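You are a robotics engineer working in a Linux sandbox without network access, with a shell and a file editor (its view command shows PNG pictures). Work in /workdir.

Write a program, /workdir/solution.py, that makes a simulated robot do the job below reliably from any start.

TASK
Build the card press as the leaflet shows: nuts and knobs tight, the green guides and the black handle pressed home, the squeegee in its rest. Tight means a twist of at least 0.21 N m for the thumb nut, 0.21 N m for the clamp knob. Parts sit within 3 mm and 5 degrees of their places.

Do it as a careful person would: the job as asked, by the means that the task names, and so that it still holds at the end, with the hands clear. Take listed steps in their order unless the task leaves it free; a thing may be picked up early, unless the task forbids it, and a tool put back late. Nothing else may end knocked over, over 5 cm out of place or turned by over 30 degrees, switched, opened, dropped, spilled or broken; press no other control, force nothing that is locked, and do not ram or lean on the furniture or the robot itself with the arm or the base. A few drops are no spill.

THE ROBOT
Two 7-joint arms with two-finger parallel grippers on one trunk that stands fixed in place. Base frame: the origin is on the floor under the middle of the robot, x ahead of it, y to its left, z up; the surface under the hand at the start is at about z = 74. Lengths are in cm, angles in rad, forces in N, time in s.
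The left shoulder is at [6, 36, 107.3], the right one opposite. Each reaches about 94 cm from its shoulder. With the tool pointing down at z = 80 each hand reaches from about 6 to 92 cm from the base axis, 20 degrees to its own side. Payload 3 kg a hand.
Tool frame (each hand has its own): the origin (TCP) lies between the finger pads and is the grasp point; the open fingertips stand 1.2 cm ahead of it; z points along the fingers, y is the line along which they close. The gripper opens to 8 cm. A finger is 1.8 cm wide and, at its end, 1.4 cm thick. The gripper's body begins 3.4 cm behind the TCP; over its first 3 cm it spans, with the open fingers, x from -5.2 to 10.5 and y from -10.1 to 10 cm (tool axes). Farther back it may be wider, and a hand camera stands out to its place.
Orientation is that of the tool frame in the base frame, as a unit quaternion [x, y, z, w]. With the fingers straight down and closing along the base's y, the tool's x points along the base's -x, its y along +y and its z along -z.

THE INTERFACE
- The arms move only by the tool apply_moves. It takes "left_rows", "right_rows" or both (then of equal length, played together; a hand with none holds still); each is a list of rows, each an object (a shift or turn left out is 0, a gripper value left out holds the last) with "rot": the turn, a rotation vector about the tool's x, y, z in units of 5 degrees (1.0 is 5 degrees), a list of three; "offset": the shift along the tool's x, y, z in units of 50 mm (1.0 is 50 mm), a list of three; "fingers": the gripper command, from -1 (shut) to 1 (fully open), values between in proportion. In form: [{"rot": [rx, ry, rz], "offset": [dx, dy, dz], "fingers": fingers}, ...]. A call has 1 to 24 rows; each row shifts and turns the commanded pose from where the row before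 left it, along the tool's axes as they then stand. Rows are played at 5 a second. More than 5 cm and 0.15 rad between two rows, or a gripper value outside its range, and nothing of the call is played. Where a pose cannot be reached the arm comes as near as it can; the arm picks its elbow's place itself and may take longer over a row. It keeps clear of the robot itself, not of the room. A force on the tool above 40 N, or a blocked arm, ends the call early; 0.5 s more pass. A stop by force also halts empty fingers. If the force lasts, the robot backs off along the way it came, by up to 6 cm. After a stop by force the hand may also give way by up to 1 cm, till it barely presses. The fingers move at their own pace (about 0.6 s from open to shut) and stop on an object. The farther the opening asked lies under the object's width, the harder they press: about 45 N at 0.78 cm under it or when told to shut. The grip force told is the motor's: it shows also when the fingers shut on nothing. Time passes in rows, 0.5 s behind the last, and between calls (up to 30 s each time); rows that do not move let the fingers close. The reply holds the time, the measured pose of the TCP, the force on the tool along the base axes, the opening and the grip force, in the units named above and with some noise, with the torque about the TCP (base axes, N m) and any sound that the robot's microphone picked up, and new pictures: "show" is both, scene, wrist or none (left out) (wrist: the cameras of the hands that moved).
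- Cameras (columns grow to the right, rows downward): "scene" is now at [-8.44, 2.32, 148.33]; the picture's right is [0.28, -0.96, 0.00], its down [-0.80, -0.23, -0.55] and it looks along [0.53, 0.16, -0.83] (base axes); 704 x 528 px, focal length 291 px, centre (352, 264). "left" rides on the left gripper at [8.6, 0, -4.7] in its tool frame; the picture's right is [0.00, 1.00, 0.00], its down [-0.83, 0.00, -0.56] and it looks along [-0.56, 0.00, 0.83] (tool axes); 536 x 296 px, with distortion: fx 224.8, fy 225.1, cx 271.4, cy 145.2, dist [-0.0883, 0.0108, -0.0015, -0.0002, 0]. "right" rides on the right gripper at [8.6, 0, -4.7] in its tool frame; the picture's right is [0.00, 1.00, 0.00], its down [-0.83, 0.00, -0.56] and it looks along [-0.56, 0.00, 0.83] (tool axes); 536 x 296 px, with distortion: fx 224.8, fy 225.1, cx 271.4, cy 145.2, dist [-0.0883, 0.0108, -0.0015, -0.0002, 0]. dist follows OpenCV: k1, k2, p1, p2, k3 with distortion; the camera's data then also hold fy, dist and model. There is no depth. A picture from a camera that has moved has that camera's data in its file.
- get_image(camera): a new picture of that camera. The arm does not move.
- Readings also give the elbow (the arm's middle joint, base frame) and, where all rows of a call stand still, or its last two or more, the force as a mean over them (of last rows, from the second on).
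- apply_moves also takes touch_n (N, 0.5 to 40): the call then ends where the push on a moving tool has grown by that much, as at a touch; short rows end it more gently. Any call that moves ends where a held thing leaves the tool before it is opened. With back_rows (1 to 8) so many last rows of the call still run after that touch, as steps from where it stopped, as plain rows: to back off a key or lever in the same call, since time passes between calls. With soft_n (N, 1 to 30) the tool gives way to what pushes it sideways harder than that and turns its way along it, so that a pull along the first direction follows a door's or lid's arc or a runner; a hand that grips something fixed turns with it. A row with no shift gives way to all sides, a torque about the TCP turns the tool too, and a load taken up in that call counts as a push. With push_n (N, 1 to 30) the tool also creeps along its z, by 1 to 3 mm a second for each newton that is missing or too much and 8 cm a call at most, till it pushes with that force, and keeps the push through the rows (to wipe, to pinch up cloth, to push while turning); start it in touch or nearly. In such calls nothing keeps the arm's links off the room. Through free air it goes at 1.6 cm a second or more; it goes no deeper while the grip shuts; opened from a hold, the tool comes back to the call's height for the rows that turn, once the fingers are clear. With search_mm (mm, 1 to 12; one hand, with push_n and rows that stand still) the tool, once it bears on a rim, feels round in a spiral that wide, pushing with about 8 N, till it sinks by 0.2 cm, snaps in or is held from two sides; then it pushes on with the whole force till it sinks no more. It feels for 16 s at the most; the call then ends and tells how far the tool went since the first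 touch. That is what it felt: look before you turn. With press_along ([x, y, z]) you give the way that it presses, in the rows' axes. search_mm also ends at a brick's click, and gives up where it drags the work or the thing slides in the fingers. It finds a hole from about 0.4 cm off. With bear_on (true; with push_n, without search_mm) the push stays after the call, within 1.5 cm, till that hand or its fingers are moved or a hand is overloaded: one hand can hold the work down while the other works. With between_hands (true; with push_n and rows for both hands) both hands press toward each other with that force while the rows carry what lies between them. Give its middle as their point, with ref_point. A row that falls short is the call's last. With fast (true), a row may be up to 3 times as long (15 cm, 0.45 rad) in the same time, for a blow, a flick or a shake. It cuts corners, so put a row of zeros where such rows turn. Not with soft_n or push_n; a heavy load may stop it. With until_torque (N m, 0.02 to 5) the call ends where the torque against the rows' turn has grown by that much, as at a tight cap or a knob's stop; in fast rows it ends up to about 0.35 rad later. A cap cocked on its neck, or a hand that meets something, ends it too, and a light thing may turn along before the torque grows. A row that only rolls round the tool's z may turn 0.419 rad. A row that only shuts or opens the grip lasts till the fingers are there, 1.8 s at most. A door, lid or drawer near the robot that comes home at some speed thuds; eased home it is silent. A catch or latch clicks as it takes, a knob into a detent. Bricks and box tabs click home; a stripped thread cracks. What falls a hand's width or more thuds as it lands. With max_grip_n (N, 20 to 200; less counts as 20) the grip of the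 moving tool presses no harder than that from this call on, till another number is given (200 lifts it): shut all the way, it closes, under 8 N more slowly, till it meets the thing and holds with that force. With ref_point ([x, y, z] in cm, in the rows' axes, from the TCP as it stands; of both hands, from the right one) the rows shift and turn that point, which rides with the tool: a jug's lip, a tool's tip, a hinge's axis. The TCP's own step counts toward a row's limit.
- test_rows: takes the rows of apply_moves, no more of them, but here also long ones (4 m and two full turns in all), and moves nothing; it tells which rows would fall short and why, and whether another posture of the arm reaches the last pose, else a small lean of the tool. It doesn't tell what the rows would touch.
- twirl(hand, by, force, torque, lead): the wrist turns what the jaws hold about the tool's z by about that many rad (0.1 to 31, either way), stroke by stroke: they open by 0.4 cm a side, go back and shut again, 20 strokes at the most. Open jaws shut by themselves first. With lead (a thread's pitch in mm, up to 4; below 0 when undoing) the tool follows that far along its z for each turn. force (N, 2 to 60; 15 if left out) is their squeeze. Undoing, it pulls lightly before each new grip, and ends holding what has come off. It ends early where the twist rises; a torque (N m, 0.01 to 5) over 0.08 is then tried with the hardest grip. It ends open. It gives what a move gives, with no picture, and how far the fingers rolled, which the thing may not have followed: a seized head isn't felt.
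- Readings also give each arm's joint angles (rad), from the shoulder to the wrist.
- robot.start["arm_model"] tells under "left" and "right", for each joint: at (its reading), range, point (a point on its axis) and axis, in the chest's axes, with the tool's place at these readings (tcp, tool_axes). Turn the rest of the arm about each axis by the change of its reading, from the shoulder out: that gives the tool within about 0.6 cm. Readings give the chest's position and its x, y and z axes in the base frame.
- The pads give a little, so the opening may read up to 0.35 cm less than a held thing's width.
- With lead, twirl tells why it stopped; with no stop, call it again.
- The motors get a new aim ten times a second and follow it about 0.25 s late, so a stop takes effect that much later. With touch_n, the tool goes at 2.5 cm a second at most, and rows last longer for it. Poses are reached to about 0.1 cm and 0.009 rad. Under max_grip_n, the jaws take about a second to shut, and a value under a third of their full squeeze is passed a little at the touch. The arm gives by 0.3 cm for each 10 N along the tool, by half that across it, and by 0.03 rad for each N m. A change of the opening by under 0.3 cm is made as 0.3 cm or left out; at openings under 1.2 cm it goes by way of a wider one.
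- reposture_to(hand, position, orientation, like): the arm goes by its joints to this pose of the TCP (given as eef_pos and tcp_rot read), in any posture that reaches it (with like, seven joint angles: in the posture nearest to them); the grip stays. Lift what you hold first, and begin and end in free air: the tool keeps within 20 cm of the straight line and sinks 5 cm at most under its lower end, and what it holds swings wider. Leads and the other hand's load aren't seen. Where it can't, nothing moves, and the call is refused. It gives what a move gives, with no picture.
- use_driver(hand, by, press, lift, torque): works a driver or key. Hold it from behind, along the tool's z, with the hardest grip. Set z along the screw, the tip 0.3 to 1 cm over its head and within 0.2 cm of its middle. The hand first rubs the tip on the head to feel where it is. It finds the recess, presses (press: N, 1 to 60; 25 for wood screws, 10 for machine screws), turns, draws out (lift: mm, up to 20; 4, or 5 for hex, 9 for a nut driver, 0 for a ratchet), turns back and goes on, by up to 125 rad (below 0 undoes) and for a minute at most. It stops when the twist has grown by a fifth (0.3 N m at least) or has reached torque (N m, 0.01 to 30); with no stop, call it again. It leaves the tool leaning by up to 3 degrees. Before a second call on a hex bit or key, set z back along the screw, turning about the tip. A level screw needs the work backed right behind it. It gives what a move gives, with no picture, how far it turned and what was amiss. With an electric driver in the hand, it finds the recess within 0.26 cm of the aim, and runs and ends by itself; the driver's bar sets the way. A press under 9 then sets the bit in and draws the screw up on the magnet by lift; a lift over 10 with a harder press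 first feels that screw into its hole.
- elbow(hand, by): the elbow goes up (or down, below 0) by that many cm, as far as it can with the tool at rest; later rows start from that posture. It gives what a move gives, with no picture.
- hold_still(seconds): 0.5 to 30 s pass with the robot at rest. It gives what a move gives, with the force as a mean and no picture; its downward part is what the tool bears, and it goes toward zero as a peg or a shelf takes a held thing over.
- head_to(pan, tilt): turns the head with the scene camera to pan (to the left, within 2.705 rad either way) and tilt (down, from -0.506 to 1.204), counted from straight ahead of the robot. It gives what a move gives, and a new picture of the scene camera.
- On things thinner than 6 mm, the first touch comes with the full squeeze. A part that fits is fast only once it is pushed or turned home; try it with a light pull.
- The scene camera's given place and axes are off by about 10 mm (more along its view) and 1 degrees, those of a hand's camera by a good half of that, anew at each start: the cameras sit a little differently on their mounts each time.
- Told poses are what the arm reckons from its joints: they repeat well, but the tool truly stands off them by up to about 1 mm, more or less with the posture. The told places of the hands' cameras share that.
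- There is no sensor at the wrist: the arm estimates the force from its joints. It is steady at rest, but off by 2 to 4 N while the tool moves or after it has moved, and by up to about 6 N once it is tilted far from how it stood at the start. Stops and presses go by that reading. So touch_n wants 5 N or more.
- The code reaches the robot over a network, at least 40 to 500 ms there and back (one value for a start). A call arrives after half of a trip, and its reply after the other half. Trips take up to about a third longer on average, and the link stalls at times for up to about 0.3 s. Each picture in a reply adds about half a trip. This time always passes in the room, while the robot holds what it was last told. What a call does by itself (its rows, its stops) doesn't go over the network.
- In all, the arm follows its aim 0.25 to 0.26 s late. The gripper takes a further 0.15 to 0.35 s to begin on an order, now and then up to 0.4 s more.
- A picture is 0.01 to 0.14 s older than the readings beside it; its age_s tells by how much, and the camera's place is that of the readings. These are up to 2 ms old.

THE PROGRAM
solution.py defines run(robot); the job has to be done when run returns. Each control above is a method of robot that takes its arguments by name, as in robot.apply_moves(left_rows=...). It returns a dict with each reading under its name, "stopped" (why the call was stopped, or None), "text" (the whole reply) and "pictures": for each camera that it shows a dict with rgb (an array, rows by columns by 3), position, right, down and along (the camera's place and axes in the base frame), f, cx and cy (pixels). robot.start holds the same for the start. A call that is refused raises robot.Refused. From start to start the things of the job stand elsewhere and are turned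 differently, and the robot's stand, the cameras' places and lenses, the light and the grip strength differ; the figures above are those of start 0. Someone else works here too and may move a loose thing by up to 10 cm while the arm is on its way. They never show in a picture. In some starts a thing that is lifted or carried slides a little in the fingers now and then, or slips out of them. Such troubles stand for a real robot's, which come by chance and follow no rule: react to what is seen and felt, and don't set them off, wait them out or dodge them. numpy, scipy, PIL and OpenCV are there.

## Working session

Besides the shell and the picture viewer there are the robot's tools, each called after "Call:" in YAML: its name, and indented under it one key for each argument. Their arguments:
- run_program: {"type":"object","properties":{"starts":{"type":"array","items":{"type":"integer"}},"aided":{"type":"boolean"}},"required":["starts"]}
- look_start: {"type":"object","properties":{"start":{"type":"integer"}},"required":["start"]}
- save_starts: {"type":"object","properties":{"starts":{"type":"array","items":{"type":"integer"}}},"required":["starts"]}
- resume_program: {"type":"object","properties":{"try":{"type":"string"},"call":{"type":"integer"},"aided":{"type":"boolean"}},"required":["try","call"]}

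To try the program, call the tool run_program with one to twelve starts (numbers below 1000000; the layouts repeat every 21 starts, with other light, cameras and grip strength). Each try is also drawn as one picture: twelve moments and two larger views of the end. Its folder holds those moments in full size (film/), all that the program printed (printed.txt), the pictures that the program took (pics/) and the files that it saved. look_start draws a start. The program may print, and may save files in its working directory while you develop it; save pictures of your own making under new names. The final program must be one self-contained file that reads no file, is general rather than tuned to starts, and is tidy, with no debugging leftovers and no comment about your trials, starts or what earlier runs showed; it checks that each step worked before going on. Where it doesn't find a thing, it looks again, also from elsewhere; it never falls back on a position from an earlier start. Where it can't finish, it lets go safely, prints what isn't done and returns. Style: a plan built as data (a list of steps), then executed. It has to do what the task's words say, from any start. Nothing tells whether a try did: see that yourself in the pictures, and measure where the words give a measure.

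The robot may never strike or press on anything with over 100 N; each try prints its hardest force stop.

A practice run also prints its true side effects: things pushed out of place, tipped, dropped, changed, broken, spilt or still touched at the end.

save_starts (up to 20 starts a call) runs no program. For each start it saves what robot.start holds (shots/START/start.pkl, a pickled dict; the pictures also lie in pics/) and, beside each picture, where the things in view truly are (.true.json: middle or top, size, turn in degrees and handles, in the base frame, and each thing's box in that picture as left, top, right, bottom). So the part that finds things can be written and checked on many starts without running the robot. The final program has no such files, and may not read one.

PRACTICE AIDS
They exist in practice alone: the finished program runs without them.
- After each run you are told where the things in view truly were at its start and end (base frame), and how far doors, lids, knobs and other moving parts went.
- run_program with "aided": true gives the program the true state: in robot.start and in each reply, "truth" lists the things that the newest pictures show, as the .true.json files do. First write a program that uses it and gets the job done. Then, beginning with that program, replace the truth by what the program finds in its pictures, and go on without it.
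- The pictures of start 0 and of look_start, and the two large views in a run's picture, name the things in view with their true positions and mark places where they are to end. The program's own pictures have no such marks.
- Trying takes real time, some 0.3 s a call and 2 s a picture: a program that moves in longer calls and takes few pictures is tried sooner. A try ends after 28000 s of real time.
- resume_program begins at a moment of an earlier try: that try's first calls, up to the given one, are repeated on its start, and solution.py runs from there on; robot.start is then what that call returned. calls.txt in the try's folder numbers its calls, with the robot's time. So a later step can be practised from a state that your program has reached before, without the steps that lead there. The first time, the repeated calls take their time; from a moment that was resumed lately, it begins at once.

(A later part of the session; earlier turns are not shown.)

Call:
run_program:
  starts: [317,318,322,323,324,327,329,330,332,333]

```text
start 317: the program ran to its end; ended at 1913 s after 653 calls; force stops 0; side effects: none; picture: runs/027_start317/film.png
truly, at the start (base frame, cm): bearing block middle [43.7, -6.8, 75.9], turned -168.0 degrees; bearing cover middle [56.0, -35.8, 74.4], turned -84.0 degrees; bearing block middle [39.9, -16.9, 75.9], turned 171.0 degrees; bearing cover middle [46.5, -25.0, 75.3], turned -90.0 degrees; hinge beam middle [36.5, 42.0, 77.1], turned -90.0 degrees; small screen middle [57.8, 48.6, 76.3], turned -176.0 degrees; clamp bar middle [56.0, -16.0, 75.3], turned -90.0 degrees; card squeegee middle [30.0, 42.0, 77.8], turned -90.0 degrees; thumb nut middle [34.8, -5.7, 75.6], turned 46.0 degrees; thumb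 nut middle [49.1, -7.5, 75.6], turned 178.0 degrees; clamp knob middle [65.2, -19.3, 74.9], turned -114.0 degrees; clamp knob middle [61.6, -11.8, 74.9], turned 126.0 degrees; screen guide middle [35.2, -11.4, 76.0], turned -2.0 degrees; screen guide middle [32.1, -36.5, 75.1], turned -63.0 degrees; screen guide middle [33.1, -31.3, 75.1], turned -120.0 degrees; screen guide middle [38.5, -31.7, 75.1], turned 152.0 degrees
truly, at the end (base frame, cm): bearing block middle [53.9, 2.4, 77.9], turned 90.0 degrees; bearing cover middle [53.9, 23.4, 79.3], turned 90.0 degrees; bearing block middle [53.9, 23.4, 77.9], turned 90.0 degrees; bearing cover middle [54.0, 2.4, 79.3], turned -90.0 degrees; hinge beam middle [51.5, 12.8, 79.1], turned -90.0 degrees; small screen middle [42.4, 13.0, 78.7], turned -90.0 degrees; clamp bar middle [51.3, 12.7, 79.3], turned -90.0 degrees; card squeegee middle [30.5, 13.0, 79.8], turned 90.0 degrees; thumb nut middle [56.0, 23.5, 80.5], turned 22.0 degrees; thumb nut middle [56.0, 2.5, 80.5], turned -137.0 degrees; clamp knob middle [51.3, 7.3, 80.7], turned -161.0 degrees; clamp knob middle [51.3, 18.3, 80.7], turned -101.0 degrees; screen guide middle [37.9, 22.8, 77.4], turned -49.0 degrees; screen guide middle [33.7, 18.5, 77.4], turned 47.0 degrees; screen guide middle [37.9, 3.2, 77.4], turned -28.0 degrees; screen guide middle [33.7, 7.5, 77.4], turned 176.0 degrees
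In place: block
Setback: the block is not in the fingers
In place: block
In place: beam
In place: cover
In place: cover
In place: nut
In place: nut
In place: guide
In place: guide
In place: guide
In place: guide
In place: screen
In place: bar
In place: knob
In place: knob
In place: handle
In place: squeegee
The card press is built.

start 318: the program ran to its end; ended at 1943 s after 581 calls; force stops 0; side effects: none; picture: runs/027_start318/film.png
truly, at the start (base frame, cm): bearing block middle [48.6, -7.2, 75.9], turned 168.0 degrees; bearing cover middle [51.5, -19.0, 75.3], turned -90.0 degrees; bearing block middle [55.2, -13.3, 75.9], turned 111.0 degrees; bearing cover middle [46.4, -36.6, 74.4], turned 178.0 degrees; hinge beam middle [41.5, 42.0, 77.1], turned -90.0 degrees; small screen middle [57.8, 46.2, 76.3], turned -97.0 degrees; clamp bar middle [65.1, -36.3, 74.4], turned 159.0 degrees; card squeegee middle [35.0, 42.0, 77.8], turned -90.0 degrees; thumb nut middle [31.0, -5.7, 75.1], turned -15.0 degrees; thumb nut middle [42.9, -5.4, 75.6], turned -17.0 degrees; clamp knob middle [59.9, -23.5, 75.8], turned -177.0 degrees; clamp knob middle [69.7, -17.7, 74.9], turned -15.0 degrees; screen guide middle [55.8, -4.7, 76.0], turned -115.0 degrees; screen guide middle [67.6, -12.5, 75.1], turned 29.0 degrees; screen guide middle [37.1, -29.0, 76.0], turned 127.0 degrees; screen guide middle [71.9, -31.2, 75.1], turned 27.0 degrees
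truly, at the end (base frame, cm): bearing block middle [58.8, 23.3, 77.9], turned 90.0 degrees; bearing cover middle [58.8, 2.4, 79.3], turned 90.0 degrees; bearing block middle [58.9, 2.4, 77.9], turned 91.0 degrees; bearing cover middle [59.0, 23.4, 79.3], turned 90.0 degrees; hinge beam middle [56.5, 12.8, 79.1], turned -90.0 degrees; small screen middle [47.6, 12.9, 78.7], turned -90.0 degrees; clamp bar middle [56.3, 12.7, 79.3], turned 90.0 degrees; card squeegee middle [35.3, 13.0, 79.8], turned 90.0 degrees; thumb nut middle [61.0, 23.4, 80.5], turned 44.0 degrees; thumb nut middle [60.9, 2.4, 80.5], turned 160.0 degrees; clamp knob middle [56.3, 18.3, 80.7], turned -136.0 degrees; clamp knob middle [56.3, 7.3, 80.7], turned 79.0 degrees; screen guide middle [38.7, 18.5, 77.4], turned 140.0 degrees; screen guide middle [42.8, 3.1, 77.4], turned 152.0 degrees; screen guide middle [38.7, 7.5, 77.4], turned -32.0 degrees; screen guide middle [42.9, 22.7, 77.4], turned -26.0 degrees
In place: block
In place: block
In place: beam
In place: cover
In place: cover
In place: nut
In place: nut
In place: guide
In place: guide
In place: guide
In place: guide
In place: screen
In place: bar
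In place: knob
In place: knob
In place: handle
In place: squeegee
The card press is built.

start 322: the program ran to its end; ended at 1810 s after 573 calls; force stops 0; side effects: none; picture: runs/027_start322/film.png
truly, at the start (base frame, cm): bearing block middle [49.8, 6.1, 75.9], turned 80.0 degrees; bearing cover middle [41.9, -27.9, 74.4], turned 14.0 degrees; bearing block middle [69.1, -3.5, 75.0], turned 60.0 degrees; bearing cover middle [60.4, -20.4, 75.2], turned -53.0 degrees; hinge beam middle [41.5, 52.0, 77.1], turned -90.0 degrees; small screen middle [58.4, 56.4, 76.3], turned 163.0 degrees; clamp bar middle [61.0, -6.0, 75.3], turned -90.0 degrees; card squeegee middle [35.0, 52.0, 77.8], turned -90.0 degrees; thumb nut middle [60.7, 5.8, 75.6], turned -110.0 degrees; thumb nut middle [43.0, -0.5, 75.6], turned -90.0 degrees; clamp knob middle [51.6, -4.4, 75.8], turned -45.0 degrees; clamp knob middle [67.8, -17.3, 74.9], turned -139.0 degrees; screen guide middle [32.8, 3.3, 76.0], turned -79.0 degrees; screen guide middle [51.5, -23.7, 75.1], turned 155.0 degrees; screen guide middle [39.1, -4.7, 76.2], turned -54.0 degrees; screen guide middle [29.9, -5.2, 75.1], turned -93.0 degrees
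truly, at the end (base frame, cm): bearing block middle [58.9, 12.5, 77.9], turned 90.0 degrees; bearing cover middle [58.9, 12.4, 79.3], turned 90.0 degrees; bearing block middle [58.9, 33.5, 77.9], turned -90.0 degrees; bearing cover middle [59.0, 33.5, 79.3], turned -90.0 degrees; hinge beam middle [56.5, 22.9, 79.1], turned -90.0 degrees; small screen middle [47.5, 22.9, 78.7], turned -89.0 degrees; clamp bar middle [56.3, 22.8, 79.3], turned -90.0 degrees; card squeegee middle [35.4, 23.0, 79.8], turned 90.0 degrees; thumb nut middle [61.0, 12.4, 80.5], turned -54.0 degrees; thumb nut middle [61.0, 33.4, 80.5], turned 16.0 degrees; clamp knob middle [56.3, 17.4, 80.7], turned -98.0 degrees; clamp knob middle [56.3, 28.4, 80.7], turned -94.0 degrees; screen guide middle [42.9, 13.1, 77.4], turned 169.0 degrees; screen guide middle [38.7, 28.5, 77.4], turned 32.0 degrees; screen guide middle [42.9, 32.7, 77.4], turned 62.0 degrees; screen guide middle [38.7, 17.5, 77.4], turned 38.0 degrees
In place: block
In place: block
In place: beam
In place: cover
In place: cover
In place: nut
In place: nut
In place: guide
In place: guide
In place: guide
In place: guide
In place: screen
In place: bar
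In place: knob
In place: knob
In place: handle
In place: squeegee
The card press is built.

start 323: the program ran to its end; ended at 2301 s after 670 calls; force stops 0; side effects: none; picture: runs/027_start323/film.png
truly, at the start (base frame, cm): bearing block middle [71.5, 3.0, 75.9], turned -90.0 degrees; bearing cover middle [51.9, -14.9, 75.3], turned -143.0 degrees; bearing block middle [90.8, -10.0, 75.0], turned 71.0 degrees; bearing cover middle [64.2, -18.0, 75.3], turned 109.0 degrees; hinge beam middle [64.5, 52.8, 77.1], turned 81.0 degrees; small screen middle [82.6, 58.1, 76.3], turned -38.0 degrees; clamp bar middle [81.0, -6.0, 75.3], turned -90.0 degrees; card squeegee middle [52.1, 49.5, 77.6], turned 84.0 degrees; thumb nut middle [76.0, -1.8, 75.6], turned 178.0 degrees; thumb nut middle [63.0, -0.5, 75.6], turned -90.0 degrees; clamp knob middle [74.6, -26.5, 74.9], turned -56.0 degrees; clamp knob middle [68.9, -24.9, 74.9], turned -147.0 degrees; screen guide middle [62.5, 4.7, 76.0], turned -84.0 degrees; screen guide middle [69.5, -4.2, 76.0], turned 120.0 degrees; screen guide middle [60.7, -11.8, 76.0], turned -155.0 degrees; screen guide middle [55.3, -24.7, 75.1], turned -138.0 degrees
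truly, at the end (base frame, cm): bearing block middle [78.9, 12.4, 77.9], turned -90.0 degrees; bearing cover middle [78.8, 33.5, 79.3], turned -90.0 degrees; bearing block middle [78.9, 33.4, 77.9], turned -90.0 degrees; bearing cover middle [78.9, 12.5, 79.3], turned 90.0 degrees; hinge beam middle [76.5, 22.8, 79.1], turned -90.0 degrees; small screen middle [67.5, 22.8, 78.7], turned -90.0 degrees; clamp bar middle [76.3, 22.9, 79.3], turned -90.0 degrees; card squeegee middle [55.3, 23.0, 79.8], turned -90.0 degrees; thumb nut middle [81.0, 33.4, 80.5], turned -114.0 degrees; thumb nut middle [81.0, 12.4, 80.5], turned 173.0 degrees; clamp knob middle [76.4, 17.3, 80.7], turned 108.0 degrees; clamp knob middle [76.3, 28.3, 80.7], turned -180.0 degrees; screen guide middle [62.9, 32.7, 77.4], turned -141.0 degrees; screen guide middle [58.7, 17.4, 77.4], turned 176.0 degrees; screen guide middle [58.7, 28.4, 77.4], turned 161.0 degrees; screen guide middle [62.9, 13.1, 77.4], turned -126.0 degrees
In place: block
In place: block
In place: beam
In place: cover
In place: cover
In place: nut
In place: nut
In place: guide
In place: guide
In place: guide
In place: guide
In place: screen
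In place: bar
In place: knob
In place: knob
In place: handle
In place: squeegee
The card press is built.

start 324: the program ran to its end; ended at 2000 s after 625 calls; force stops 0; side effects: none; picture: runs/027_start324/film.png
truly, at the start (base frame, cm): bearing block middle [46.8, 5.6, 75.9], turned -60.0 degrees; bearing cover middle [63.5, -15.5, 74.4], turned 142.0 degrees; bearing block middle [52.3, -26.0, 75.0], turned -21.0 degrees; bearing cover middle [65.6, -4.9, 74.4], turned 164.0 degrees; hinge beam middle [36.5, 52.0, 77.1], turned -90.0 degrees; small screen middle [56.1, 58.0, 76.3], turned -21.0 degrees; clamp bar middle [56.0, -6.0, 75.3], turned -90.0 degrees; card squeegee middle [30.0, 52.0, 77.8], turned -90.0 degrees; thumb nut middle [38.0, 5.0, 75.6], turned -90.0 degrees; thumb nut middle [36.3, -0.2, 75.6], turned -53.0 degrees; clamp knob middle [39.0, -11.8, 75.8], turned -61.0 degrees; clamp knob middle [47.9, -16.5, 75.8], turned -30.0 degrees; screen guide middle [62.1, 5.1, 75.3], turned 4.0 degrees; screen guide middle [25.5, -14.6, 75.3], turned -124.0 degrees; screen guide middle [31.7, -25.3, 75.1], turned -109.0 degrees; screen guide middle [25.3, -0.6, 75.1], turned 92.0 degrees
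truly, at the end (base frame, cm): bearing block middle [53.7, 12.4, 77.9], turned 90.0 degrees; bearing cover middle [53.7, 33.4, 79.3], turned -90.0 degrees; bearing block middle [53.7, 33.4, 77.9], turned -90.0 degrees; bearing cover middle [53.7, 12.4, 79.3], turned 90.0 degrees; hinge beam middle [51.3, 23.1, 79.1], turned -90.0 degrees; small screen middle [42.3, 23.0, 78.7], turned -91.0 degrees; clamp bar middle [51.1, 23.1, 79.3], turned -90.0 degrees; card squeegee middle [30.2, 23.1, 79.8], turned 90.0 degrees; thumb nut middle [55.8, 12.4, 80.5], turned -93.0 degrees; thumb nut middle [55.9, 33.4, 80.5], turned -86.0 degrees; clamp knob middle [51.1, 17.6, 80.7], turned -85.0 degrees; clamp knob middle [51.2, 28.6, 80.7], turned -36.0 degrees; screen guide middle [37.8, 32.8, 77.4], turned -141.0 degrees; screen guide middle [33.6, 28.5, 77.4], turned 18.0 degrees; screen guide middle [37.7, 13.2, 77.4], turned -161.0 degrees; screen guide middle [33.5, 17.5, 77.4], turned -146.0 degrees
In place: block
In place: block
In place: beam
In place: cover
In place: cover
Setback: the nut is not in the fingers
In place: nut
In place: nut
In place: guide
In place: guide
In place: guide
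In place: guide
In place: screen
In place: bar
In place: knob
In place: knob
In place: handle
In place: squeegee
The card press is built.

start 327: the program ran to its end; ended at 2131 s after 676 calls; force stops 0; side effects: none; picture: runs/027_start327/film.png
truly, at the start (base frame, cm): bearing block middle [46.5, -7.0, 75.9], turned -90.0 degrees; bearing cover middle [45.9, -13.1, 75.3], turned -1.0 degrees; bearing block middle [74.5, -13.0, 75.0], turned 35.0 degrees; bearing cover middle [47.9, -22.0, 75.3], turned 95.0 degrees; hinge beam middle [36.5, 42.0, 77.1], turned -90.0 degrees; small screen middle [53.0, 48.4, 76.3], turned 24.0 degrees; clamp bar middle [56.0, -16.0, 75.3], turned -90.0 degrees; card squeegee middle [25.5, 45.5, 76.8], turned 103.0 degrees; thumb nut middle [54.2, -3.7, 75.6], turned 176.0 degrees; thumb nut middle [39.7, -3.6, 75.6], turned 75.0 degrees; clamp knob middle [28.1, -12.2, 75.8], turned 121.0 degrees; clamp knob middle [29.7, -35.0, 74.9], turned -128.0 degrees; screen guide middle [28.7, -3.7, 76.0], turned 157.0 degrees; screen guide middle [39.8, -31.4, 75.4], turned -66.0 degrees; screen guide middle [40.1, -38.0, 75.1], turned -117.0 degrees; screen guide middle [52.1, -32.7, 75.1], turned -131.0 degrees
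truly, at the end (base frame, cm): bearing block middle [53.9, 2.5, 77.9], turned -90.0 degrees; bearing cover middle [53.9, 23.5, 79.3], turned 90.0 degrees; bearing block middle [53.9, 23.5, 77.9], turned -90.0 degrees; bearing cover middle [53.8, 2.5, 79.3], turned -90.0 degrees; hinge beam middle [51.5, 13.0, 79.1], turned -90.0 degrees; small screen middle [42.5, 13.0, 78.7], turned -90.0 degrees; clamp bar middle [51.3, 13.0, 79.3], turned -90.0 degrees; card squeegee middle [30.4, 12.9, 79.8], turned -90.0 degrees; thumb nut middle [56.0, 2.5, 80.5], turned -62.0 degrees; thumb nut middle [56.0, 23.5, 80.5], turned -3.0 degrees; clamp knob middle [51.3, 7.5, 80.7], turned -163.0 degrees; clamp knob middle [51.3, 18.5, 80.7], turned 89.0 degrees; screen guide middle [33.7, 7.5, 77.4], turned 101.0 degrees; screen guide middle [37.9, 22.8, 77.4], turned -53.0 degrees; screen guide middle [37.9, 3.2, 77.4], turned -101.0 degrees; lifting handle middle [35.5, 13.0, 80.2], turned -108.0 degrees
In place: block
In place: block
In place: beam
In place: cover
In place: cover
Setback: the nut is not in the fingers
In place: nut
In place: nut
In place: guide
In place: guide
In place: guide
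In place: guide
In place: screen
In place: bar
In place: knob
In place: knob
In place: handle
Setback: the squeegee is not where it was
In place: squeegee
The card press is built.

start 329: the program ran to its end; ended at 1839 s after 585 calls; force stops 0; side effects: none; picture: runs/027_start329/film.png
truly, at the start (base frame, cm): bearing block middle [46.5, 8.0, 75.9], turned -90.0 degrees; bearing cover middle [45.6, -7.3, 75.3], turned -103.0 degrees; bearing block middle [46.9, -2.9, 75.9], turned 92.0 degrees; bearing cover middle [63.6, -6.9, 74.4], turned -151.0 degrees; hinge beam middle [36.5, 57.0, 77.1], turned -90.0 degrees; small screen middle [55.0, 65.7, 76.3], turned -106.0 degrees; clamp bar middle [56.0, -1.0, 75.3], turned -90.0 degrees; card squeegee middle [30.0, 57.0, 77.8], turned -90.0 degrees; thumb nut middle [54.5, 10.4, 75.6], turned -141.0 degrees; thumb nut middle [61.0, 5.4, 74.9], turned 82.0 degrees; clamp knob middle [26.0, -14.1, 75.0], turned 98.0 degrees; clamp knob middle [37.2, -2.9, 75.8], turned -95.0 degrees; screen guide middle [25.4, 6.0, 75.3], turned -110.0 degrees; screen guide middle [25.1, 1.7, 75.1], turned -175.0 degrees; screen guide middle [48.8, -16.8, 75.1], turned 64.0 degrees; screen guide middle [35.4, -17.7, 75.1], turned 78.0 degrees
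truly, at the end (base frame, cm): bearing block middle [53.8, 17.3, 77.9], turned -90.0 degrees; bearing cover middle [53.8, 17.4, 79.3], turned 90.0 degrees; bearing block middle [54.0, 38.3, 77.9], turned 90.0 degrees; bearing cover middle [53.9, 38.3, 79.3], turned -90.0 degrees; hinge beam middle [51.5, 27.7, 79.1], turned -91.0 degrees; small screen middle [42.4, 28.0, 78.7], turned -91.0 degrees; clamp bar middle [51.3, 27.6, 79.3], turned -91.0 degrees; card squeegee middle [30.4, 28.0, 79.8], turned 89.0 degrees; thumb nut middle [55.9, 17.3, 80.5], turned 163.0 degrees; thumb nut middle [56.1, 38.3, 80.5], turned 168.0 degrees; clamp knob middle [51.4, 33.2, 80.7], turned -106.0 degrees; clamp knob middle [51.3, 22.2, 80.7], turned -11.0 degrees; screen guide middle [38.0, 37.7, 77.4], turned 176.0 degrees; screen guide middle [33.7, 22.5, 77.4], turned -174.0 degrees; screen guide middle [37.8, 18.1, 77.4], turned -105.0 degrees; screen guide middle [33.7, 33.5, 77.4], turned 159.0 degrees
In place: block
In place: block
In place: beam
In place: cover
In place: cover
In place: nut
In place: nut
In place: guide
In place: guide
In place: guide
In place: guide
In place: screen
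In place: bar
In place: knob
In place: knob
In place: handle
In place: squeegee
The card press is built.

start 330: the program ran to its end; ended at 1842 s after 566 calls; force stops 0; side effects: none; picture: runs/027_start330/film.png
truly, at the start (base frame, cm): bearing block middle [53.8, 4.7, 75.9], turned -67.0 degrees; bearing cover middle [65.4, -19.8, 75.3], turned -45.0 degrees; bearing block middle [47.6, -12.0, 75.9], turned 123.0 degrees; bearing cover middle [56.9, -20.1, 75.3], turned 139.0 degrees; hinge beam middle [48.5, 53.7, 77.1], turned 121.0 degrees; small screen middle [68.3, 55.8, 76.3], turned -6.0 degrees; clamp bar middle [66.0, -6.0, 75.3], turned -90.0 degrees; card squeegee middle [34.6, 46.0, 76.7], turned -87.0 degrees; thumb nut middle [38.3, -1.9, 75.6], turned 160.0 degrees; thumb nut middle [65.0, 6.0, 75.6], turned -172.0 degrees; clamp knob middle [37.2, -13.7, 75.8], turned -78.0 degrees; clamp knob middle [57.2, -7.5, 75.8], turned 25.0 degrees; screen guide middle [35.6, 5.3, 75.1], turned 158.0 degrees; screen guide middle [50.9, -26.1, 75.1], turned -39.0 degrees; screen guide middle [48.1, -5.8, 76.0], turned 147.0 degrees; screen guide middle [34.6, -24.6, 75.1], turned 122.0 degrees
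truly, at the end (base frame, cm): bearing block middle [63.9, 12.4, 77.9], turned -90.0 degrees; bearing cover middle [63.9, 12.4, 79.3], turned -90.0 degrees; bearing block middle [63.9, 33.4, 77.9], turned 89.0 degrees; bearing cover middle [64.0, 33.4, 79.3], turned 90.0 degrees; hinge beam middle [61.5, 22.8, 79.1], turned -90.0 degrees; small screen middle [52.5, 22.9, 78.7], turned -90.0 degrees; clamp bar middle [61.2, 22.9, 79.3], turned -90.0 degrees; card squeegee middle [40.4, 23.0, 79.8], turned -90.0 degrees; thumb nut middle [66.0, 33.4, 80.5], turned -8.0 degrees; thumb nut middle [65.9, 12.4, 80.5], turned -84.0 degrees; clamp knob middle [61.3, 28.3, 80.7], turned 26.0 degrees; clamp knob middle [61.3, 17.3, 80.7], turned -68.0 degrees; screen guide middle [47.8, 13.2, 77.4], turned 135.0 degrees; screen guide middle [47.9, 32.8, 77.4], turned -124.0 degrees; screen guide middle [43.7, 17.5, 77.4], turned 151.0 degrees; screen guide middle [43.7, 28.5, 77.4], turned 154.0 degrees
In place: block
In place: block
In place: beam
In place: cover
In place: cover
In place: nut
In place: nut
In place: guide
In place: guide
In place: guide
In place: guide
In place: screen
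In place: bar
In place: knob
In place: knob
In place: handle
In place: squeegee
The card press is built.

start 332: the program ran to its end; ended at 2272 s after 747 calls; force stops 0; side effects: none; picture: runs/027_start332/film.png
truly, at the start (base frame, cm): bearing block middle [71.8, 10.3, 75.4], turned -8.0 degrees; bearing cover middle [50.6, -26.9, 74.9], turned -107.0 degrees; bearing block middle [56.5, -8.0, 75.9], turned -90.0 degrees; bearing cover middle [56.6, -16.2, 75.3], turned -19.0 degrees; hinge beam middle [46.1, 48.7, 77.1], turned -92.0 degrees; small screen middle [62.0, 50.4, 76.3], turned -170.0 degrees; clamp bar middle [69.3, -20.4, 75.3], turned -72.0 degrees; card squeegee middle [40.0, 47.0, 77.8], turned -90.0 degrees; thumb nut middle [37.9, -3.8, 75.6], turned -76.0 degrees; thumb nut middle [45.5, -5.1, 75.6], turned -99.0 degrees; clamp knob middle [34.9, -10.7, 74.9], turned 152.0 degrees; clamp knob middle [39.2, -25.9, 75.2], turned 120.0 degrees; screen guide middle [68.1, -4.1, 76.0], turned -5.0 degrees; screen guide middle [49.5, -12.0, 76.0], turned -76.0 degrees; screen guide middle [59.5, -26.7, 75.1], turned -12.0 degrees; screen guide middle [37.6, -21.2, 76.0], turned -87.0 degrees
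truly, at the end (base frame, cm): bearing block middle [63.6, 28.6, 77.9], turned 92.0 degrees; bearing cover middle [63.6, 28.6, 79.3], turned -88.0 degrees; bearing block middle [63.8, 7.6, 77.9], turned -89.0 degrees; bearing cover middle [63.7, 7.6, 79.3], turned 91.0 degrees; hinge beam middle [61.3, 18.0, 79.1], turned -90.0 degrees; small screen middle [52.2, 18.0, 78.7], turned -90.0 degrees; clamp bar middle [61.0, 17.9, 79.3], turned -90.0 degrees; card squeegee middle [40.1, 17.9, 79.8], turned 91.0 degrees; thumb nut middle [65.6, 28.6, 80.5], turned -174.0 degrees; thumb nut middle [65.9, 7.6, 80.5], turned 159.0 degrees; clamp knob middle [61.1, 12.5, 80.7], turned 5.0 degrees; clamp knob middle [61.0, 23.5, 80.7], turned -153.0 degrees; screen guide middle [47.8, 8.1, 77.4], turned -119.0 degrees; screen guide middle [47.5, 27.7, 77.4], turned -180.0 degrees; screen guide middle [43.4, 23.3, 77.4], turned -78.0 degrees; screen guide middle [43.5, 12.3, 77.4], turned 154.0 degrees
In place: block
Setback: the block does not lie as it seemed to
In place: block
In place: beam
In place: cover
Setback: the cover does not go in
In place: cover
In place: nut
In place: nut
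In place: guide
In place: guide
In place: guide
In place: guide
In place: screen
In place: bar
In place: knob
In place: knob
In place: handle
In place: squeegee
The card press is built.

start 333: the program ran to its end; ended at 2312 s after 706 calls; force stops 0; side effects: none; picture: runs/027_start333/film.png
truly, at the start (base frame, cm): bearing block middle [44.1, -1.4, 75.2], turned 67.0 degrees; bearing cover middle [73.8, -25.3, 75.2], turned 119.0 degrees; bearing block middle [63.2, -8.9, 75.9], turned 3.0 degrees; bearing cover middle [54.2, -22.5, 75.3], turned -172.0 degrees; hinge beam middle [56.5, 47.0, 77.1], turned -90.0 degrees; small screen middle [71.0, 47.0, 76.3], turned -90.0 degrees; clamp bar middle [76.0, -11.0, 75.3], turned -90.0 degrees; card squeegee middle [50.0, 47.0, 77.8], turned -90.0 degrees; thumb nut middle [58.0, 0.0, 75.6], turned -90.0 degrees; thumb nut middle [53.9, -4.7, 75.6], turned 67.0 degrees; clamp knob middle [85.5, -18.3, 74.9], turned 86.0 degrees; clamp knob middle [63.7, -24.8, 75.8], turned -96.0 degrees; screen guide middle [44.6, 5.9, 75.1], turned 155.0 degrees; screen guide middle [57.8, -10.7, 76.0], turned 144.0 degrees; screen guide middle [50.7, -28.1, 75.1], turned -29.0 degrees; screen guide middle [68.5, -16.0, 76.0], turned -168.0 degrees
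truly, at the end (base frame, cm): bearing cover middle [73.9, 28.5, 79.3], turned 92.0 degrees; bearing block middle [73.9, 7.5, 77.9], turned -90.0 degrees; bearing cover middle [73.9, 7.5, 79.3], turned 89.0 degrees; hinge beam middle [71.6, 17.9, 79.1], turned -90.0 degrees; small screen middle [62.6, 17.9, 78.7], turned -90.0 degrees; clamp bar middle [71.3, 17.9, 79.3], turned 90.0 degrees; card squeegee middle [50.4, 18.1, 79.8], turned -90.0 degrees; thumb nut middle [76.0, 7.5, 80.5], turned -118.0 degrees; thumb nut middle [76.0, 28.5, 80.5], turned -45.0 degrees; clamp knob middle [71.4, 23.4, 80.7], turned 5.0 degrees; clamp knob middle [71.3, 12.4, 80.7], turned -130.0 degrees; screen guide middle [53.7, 12.5, 77.4], turned 177.0 degrees; screen guide middle [57.9, 27.8, 77.4], turned 179.0 degrees; screen guide middle [57.9, 8.2, 77.4], turned -123.0 degrees; screen guide middle [53.7, 23.5, 77.4], turned 161.0 degrees; lifting handle middle [55.6, 17.9, 80.2], turned 156.0 degrees
In place: block
In place: block
In place: beam
In place: cover
Setback: the left hand did not get there: stopped in row 7 (left hand): the held thing left the tool; the commanded pose is now the measured one
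In place: cover
In place: nut
In place: nut
In place: guide
In place: guide
In place: guide
In place: guide
In place: screen
In place: bar
In place: knob
In place: knob
In place: handle
In place: squeegee
The card press is built.
```

```bash
cd /workdir/runs; ls 027_start317 027_start317/film; python3 -c "
from PIL import Image
print(Image.open('027_start317/film.png').size)"; ls 027_start317/pics | tail -5; tail -5 027_start317/calls.txt | cut -c1-300
```

```text
027_start317:
calls.txt
film
film.png
pics
printed.txt
solution.py

027_start317/film:
00_0s.png
01_39s.png
02_75s.png
03_157s.png
04_226s.png
05_341s.png
06_476s.png
07_808s.png
08_1071s.png
09_1319s.png
10_1607s.png
11_1913s.png
(1280, 1000)
702_left.png
708_left.json
708_left.png
710_left.json
710_left.png
649 1903.1 s apply_moves
650 1903.8 s apply_moves
651 1907.9 s apply_moves
652 1908.7 s apply_moves
653 1913.2 s apply_moves
```

View /workdir/runs/027_start332/film.png

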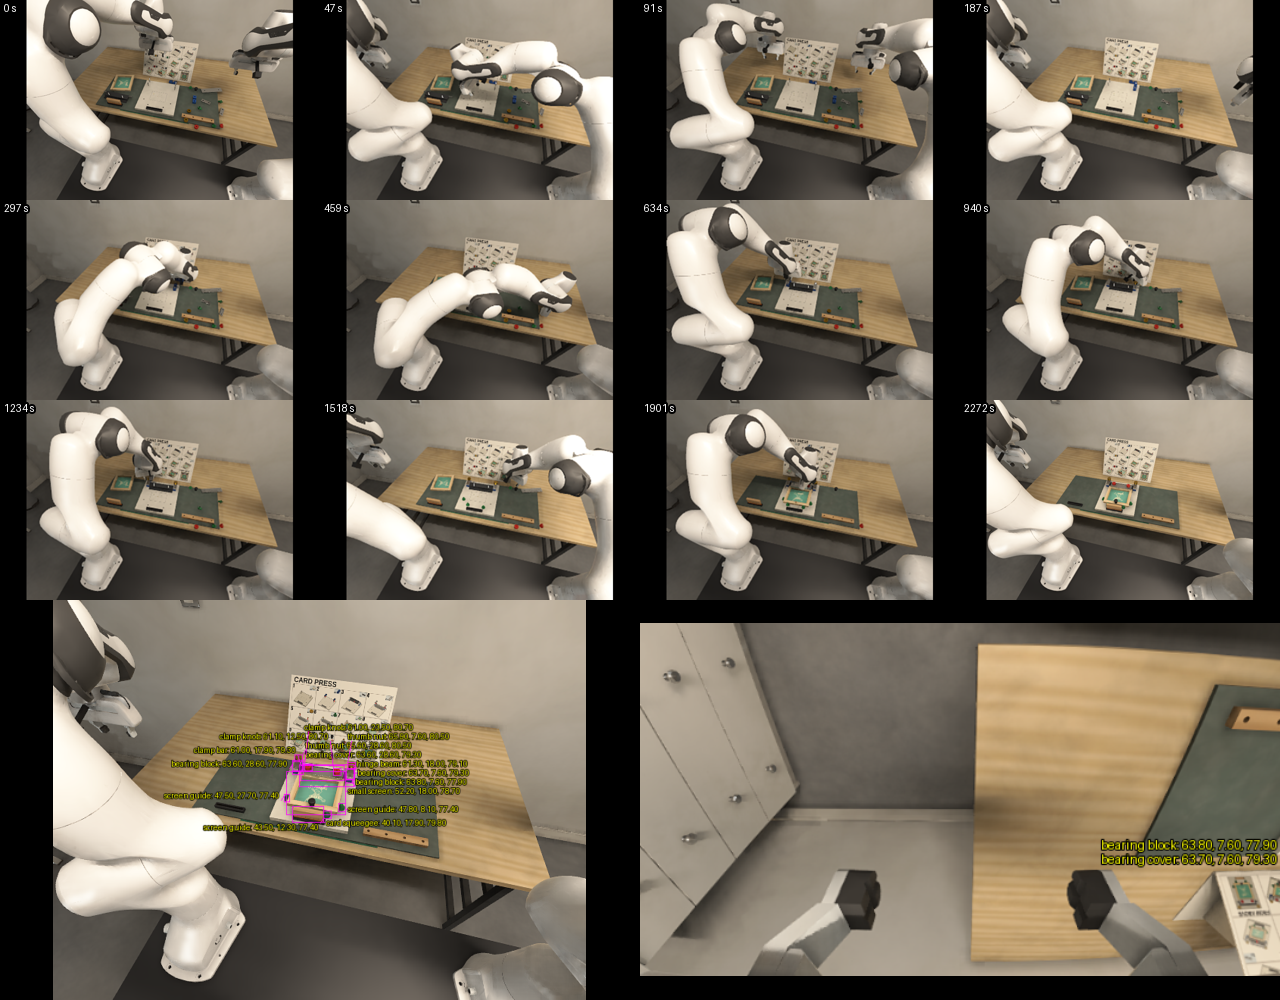

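```bash
cd /workdir; cat src/tr.py; head -c 600 runs/027_start317/printed.txt; cat > src/mont.py <<'E'
import sys, glob, cv2, numpy as np
run=sys.argv[1]
ims=[]
for d in sorted(glob.glob(f'/workdir/runs/{run}_start*')):
    ps=sorted(glob.glob(d+'/pics/*.png'), key=lambda p:int(p.split('/')[-1].split('_')[0]))
    im=cv2.imread(ps[-1]); cv2.putText(im,d.split('_')[-1],(5,20),0,0.6,(0,0,255),2); ims.append(im)
while len(ims)%3: ims.append(ims[0]*0)
cv2.imwrite('/workdir/v/mont.png',np.vstack([np.hstack(ims[i:i+3]) for i in range(0,len(ims),3)]))
E
python3 src/mont.py 027
```

```text
# tr.py NNN...: true end offsets in the base's frame (aided runs)
from off import *
import collections
NAMES = dict(screen='small screen', beam='hinge beam', bar='clamp bar', squeegee='card squeegee', block='bearing block', nut='thumb nut', knob='clamp knob', guide='screen guide', cover='bearing cover', handle='lifting handle')
R = collections.defaultdict(list); first = True
for n in sys.argv[1:]:
  for run in sorted(glob.glob('/workdir/runs/%s_*' % n)):
    if 'is built' not in open(run + '/printed.txt').read(): continue
    fs = sorted(glob.glob(run + '/views/*.pkl')); base = pickle.load(open(run + '/ck16.pkl', 'rb'))['base']
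    T = {}; B = None
    for f in fs[-14:]:
        for t in pickle.load(open(f, 'rb'))['truth'] or []:
            if first and t['name'] not in NAMES.values(): print(t)
            for k, s in enumerate(PLAN):
                if t['name'] == NAMES[s.name] and length(carry(base @ s.place, KINDS[s.name].middle) - t['centre']) < 1: T[k] = t
        first = False
    ref = [k for k in T if PLAN[k].name in ('guide', 'nut')]
    a = np.array([PLAN[k].place[:2, 3] for k in ref]); b = np.array([T[k]['centre'][:2] for k in ref])
    ac, bc = a - a.mean(0), b - b.mean(0); th = np.degrees(np.arctan2((ac[:, 0] * bc[:, 1] - ac[:, 1] * bc[:, 0]).sum(), (ac * bc).sum()))
    Rm = turn(Z * th); tb = pose(np.r_[b.mean(0) - Rm[:2, :2] @ a.mean(0), 76.9], Rm)
    for k, t in T.items(): R[PLAN[k].name].append(carry(inverse(tb), t['centre']) - carry(PLAN[k].place, KINDS[PLAN[k].name].middle))
    R['base est'].append(difference(tb, base)[[0, 1, 5]]); R['base'].append([(tb[0, 3] - 43.5 + 2.5) % 5 - 2.5, (tb[1, 3] - 13 + 2.5) % 5 - 2.5, th])
for n, r in R.items(): r = np.array(r); print('%-9s %3d mean' % (n, len(r)), r.mean(0), 'sd', r.std(0), 'worst', np.sort(length(r[:, :2]))[::-1][:6])
In place: block
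Setback: the block is not in the fingers
In place: block
In place: beam
In place: cover
In place: cover
In place: nut
In place: nut
In place: guide
In place: guide
In place: guide
In place: guide
In place: screen
In place: bar
In place: knob
In place: knob
In place: handle
In place: squeegee
The card press is built.
```

View /workdir/v/mont.png

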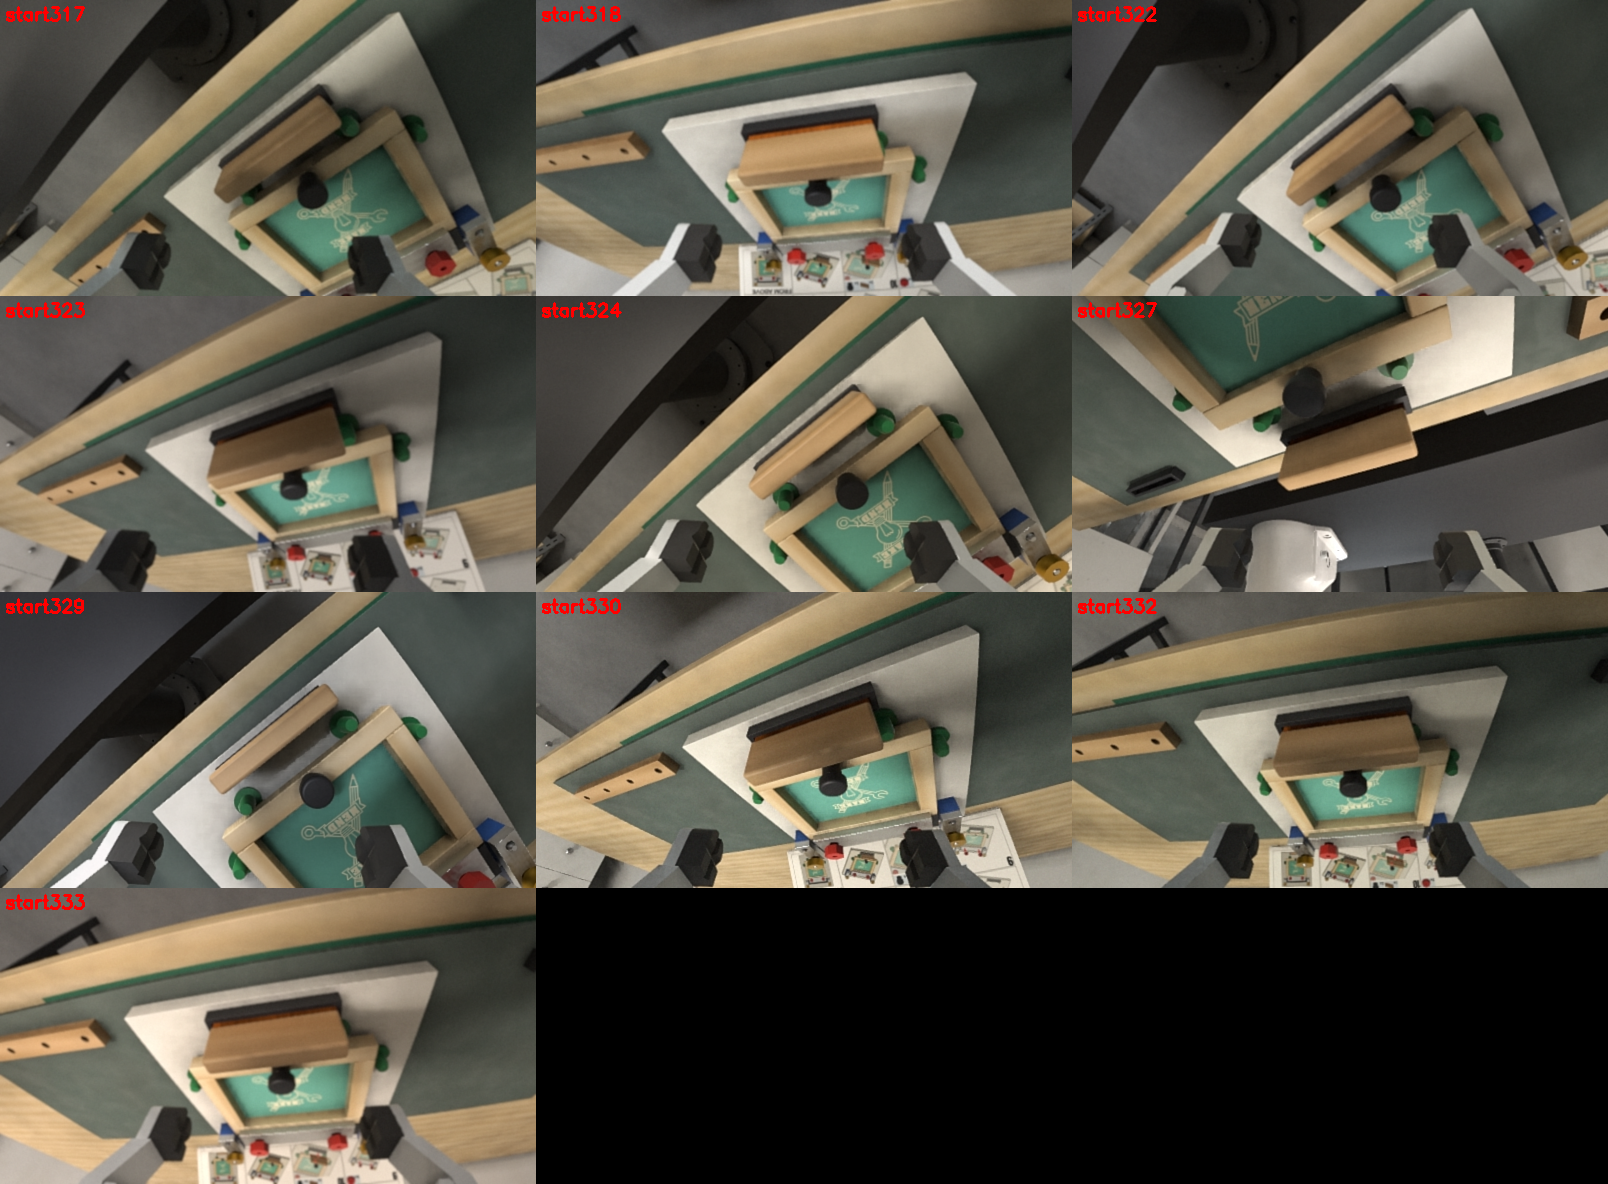

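```bash
cd /workdir; cat > src/endoff.py <<'E'
# offsets of the reported true end places in the base's frame (base from guides + nuts)
import sys, numpy as np
N=dict(b=[(10.5,10.5),(10.5,-10.5)],c=[(10.5,10.5),(10.5,-10.5)],beam=[(8.1,0)],scr=[(-0.9,0)],bar=[(7.9,0)],sq=[(-13,0)],n=[(12.6,10.5),(12.6,-10.5)],k=[(7.9,5.5),(7.9,-5.5)],g=[(-5.5,9.8),(-9.7,5.5),(-9.7,-5.5),(-5.5,-9.8)],h=[(-7.9,0)])
for line in open(sys.argv[1]):
    w=line.split(); s=w[0]; P=[]
    for t in w[1:]:
        if t in N: name=t
        else: P.append((name,np.array(t.split(','),float)))
    o=[p for n,p in P if n=='scr'][0]+[0.9,0]
    M=[(n,np.array(min(N[n],key=lambda q:np.linalg.norm(o+q-p))),p) for n,p in P]
    a=np.array([q for n,q,p in M if n in 'gn']); b=np.array([p for n,q,p in M if n in 'gn'])
    ac,bc=a-a.mean(0),b-b.mean(0); th=np.arctan2((ac[:,0]*bc[:,1]-ac[:,1]*bc[:,0]).sum(),(ac*bc).sum())
    R=np.array([[np.cos(th),-np.sin(th)],[np.sin(th),np.cos(th)]]); t=b.mean(0)-R@a.mean(0)
    D={}
    for n,q,p in M: D[n]=max(D.get(n,0),10*np.linalg.norm(R.T@(p-t)-q))
    print(s,'base',t.round(2),'%.1f deg'%np.degrees(th),' '.join('%s %.1f'%kv for kv in D.items()),'| worst %.1f mm'%max(D.values()))
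E
cat > v/e27.txt <<'E'
317 b 53.9,2.4 53.9,23.4 c 53.9,23.4 54.0,2.4 beam 51.5,12.8 scr 42.4,13.0 bar 51.3,12.7 sq 30.5,13.0 n 56.0,23.5 56.0,2.5 k 51.3,7.3 51.3,18.3 g 37.9,22.8 33.7,18.5 37.9,3.2 33.7,7.5
318 b 58.8,23.3 58.9,2.4 c 58.8,2.4 59.0,23.4 beam 56.5,12.8 scr 47.6,12.9 bar 56.3,12.7 sq 35.3,13.0 n 61.0,23.4 60.9,2.4 k 56.3,18.3 56.3,7.3 g 38.7,18.5 42.8,3.1 38.7,7.5 42.9,22.7
322 b 58.9,12.5 58.9,33.5 c 58.9,12.4 59.0,33.5 beam 56.5,22.9 scr 47.5,22.9 bar 56.3,22.8 sq 35.4,23.0 n 61.0,12.4 61.0,33.4 k 56.3,17.4 56.3,28.4 g 42.9,13.1 38.7,28.5 42.9,32.7 38.7,17.5
323 b 78.9,12.4 78.9,33.4 c 78.8,33.5 78.9,12.5 beam 76.5,22.8 scr 67.5,22.8 bar 76.3,22.9 sq 55.3,23.0 n 81.0,33.4 81.0,12.4 k 76.4,17.3 76.3,28.3 g 62.9,32.7 58.7,17.4 58.7,28.4 62.9,13.1
324 b 53.7,12.4 53.7,33.4 c 53.7,33.4 53.7,12.4 beam 51.3,23.1 scr 42.3,23.0 bar 51.1,23.1 sq 30.2,23.1 n 55.8,12.4 55.9,33.4 k 51.1,17.6 51.2,28.6 g 37.8,32.8 33.6,28.5 37.7,13.2 33.5,17.5
327 b 53.9,2.5 53.9,23.5 c 53.9,23.5 53.8,2.5 beam 51.5,13.0 scr 42.5,13.0 bar 51.3,13.0 sq 30.4,12.9 n 56.0,2.5 56.0,23.5 k 51.3,7.5 51.3,18.5 g 33.7,7.5 37.9,22.8 37.9,3.2 h 35.5,13.0
329 b 53.8,17.3 54.0,38.3 c 53.8,17.4 53.9,38.3 beam 51.5,27.7 scr 42.4,28.0 bar 51.3,27.6 sq 30.4,28.0 n 55.9,17.3 56.1,38.3 k 51.4,33.2 51.3,22.2 g 38.0,37.7 33.7,22.5 37.8,18.1 33.7,33.5
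330 b 63.9,12.4 63.9,33.4 c 63.9,12.4 64.0,33.4 beam 61.5,22.8 scr 52.5,22.9 bar 61.2,22.9 sq 40.4,23.0 n 66.0,33.4 65.9,12.4 k 61.3,28.3 61.3,17.3 g 47.8,13.2 47.9,32.8 43.7,17.5 43.7,28.5
332 b 63.6,28.6 63.8,7.6 c 63.6,28.6 63.7,7.6 beam 61.3,18.0 scr 52.2,18.0 bar 61.0,17.9 sq 40.1,17.9 n 65.6,28.6 65.9,7.6 k 61.1,12.5 61.0,23.5 g 47.8,8.1 47.5,27.7 43.4,23.3 43.5,12.3
333 b 73.9,7.5 c 73.9,28.5 73.9,7.5 beam 71.6,17.9 scr 62.6,17.9 bar 71.3,17.9 sq 50.4,18.1 n 76.0,7.5 76.0,28.5 k 71.4,23.4 71.3,12.4 g 53.7,12.5 57.9,27.8 57.9,8.2 53.7,23.5 h 55.6,17.9
E
python3 src/endoff.py v/e27.txt; ls runs/027_start317/pics | sed 's/^[0-9]*_//' | sort | uniq -c
```

```text
317 base [43.4 13. ] 0.0 deg b 1.0 c 1.4 beam 2.0 scr 1.0 bar 3.0 sq 1.0 n 0.0 k 2.0 g 0.0 | worst 3.0 mm
318 base [48.37 12.93] -0.2 deg b 1.4 c 1.0 beam 1.1 scr 1.4 bar 2.0 sq 0.7 n 0.3 k 1.1 g 0.6 | worst 2.0 mm
322 base [48.4  22.93] -0.1 deg b 0.9 c 1.2 beam 0.2 scr 0.3 bar 1.2 sq 0.5 n 0.2 k 0.2 g 0.5 | worst 1.2 mm
323 base [68.4 22.9] -0.0 deg b 0.0 c 1.4 beam 1.0 scr 1.0 bar 0.0 sq 1.4 n 0.0 k 1.4 g 0.0 | worst 1.4 mm
324 base [43.25 22.96] -0.3 deg b 1.0 c 1.0 beam 1.9 scr 0.6 bar 1.8 sq 0.9 n 0.0 k 1.8 g 0.3 | worst 1.9 mm
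327 base [43.4 13. ] 0.0 deg b 0.0 c 1.0 beam 0.0 scr 0.0 bar 0.0 sq 1.0 n 0.0 k 0.0 g 0.0 h 0.0 | worst 1.0 mm
329 base [43.4  27.89] -0.5 deg b 0.2 c 0.9 beam 1.3 scr 1.4 bar 2.3 sq 0.0 n 0.2 k 1.4 g 0.5 | worst 2.3 mm
330 base [53.37 22.96] -0.3 deg b 0.8 c 0.9 beam 1.3 scr 0.7 bar 0.7 sq 0.4 n 0.2 k 1.4 g 0.6 | worst 1.4 mm
332 base [53.15 17.94] 0.8 deg b 0.9 c 0.9 beam 0.7 scr 0.8 bar 1.6 sq 1.4 n 0.2 k 0.6 g 0.4 | worst 1.6 mm
333 base [63.4 18. ] 0.0 deg b 0.0 c 0.0 beam 1.4 scr 1.4 bar 1.0 sq 1.0 n 0.0 k 1.4 g 0.0 h 1.4 | worst 1.4 mm
    111 left.json
    111 left.png
     94 right.json
     94 right.png
      1 scene.json
      1 scene.png
```

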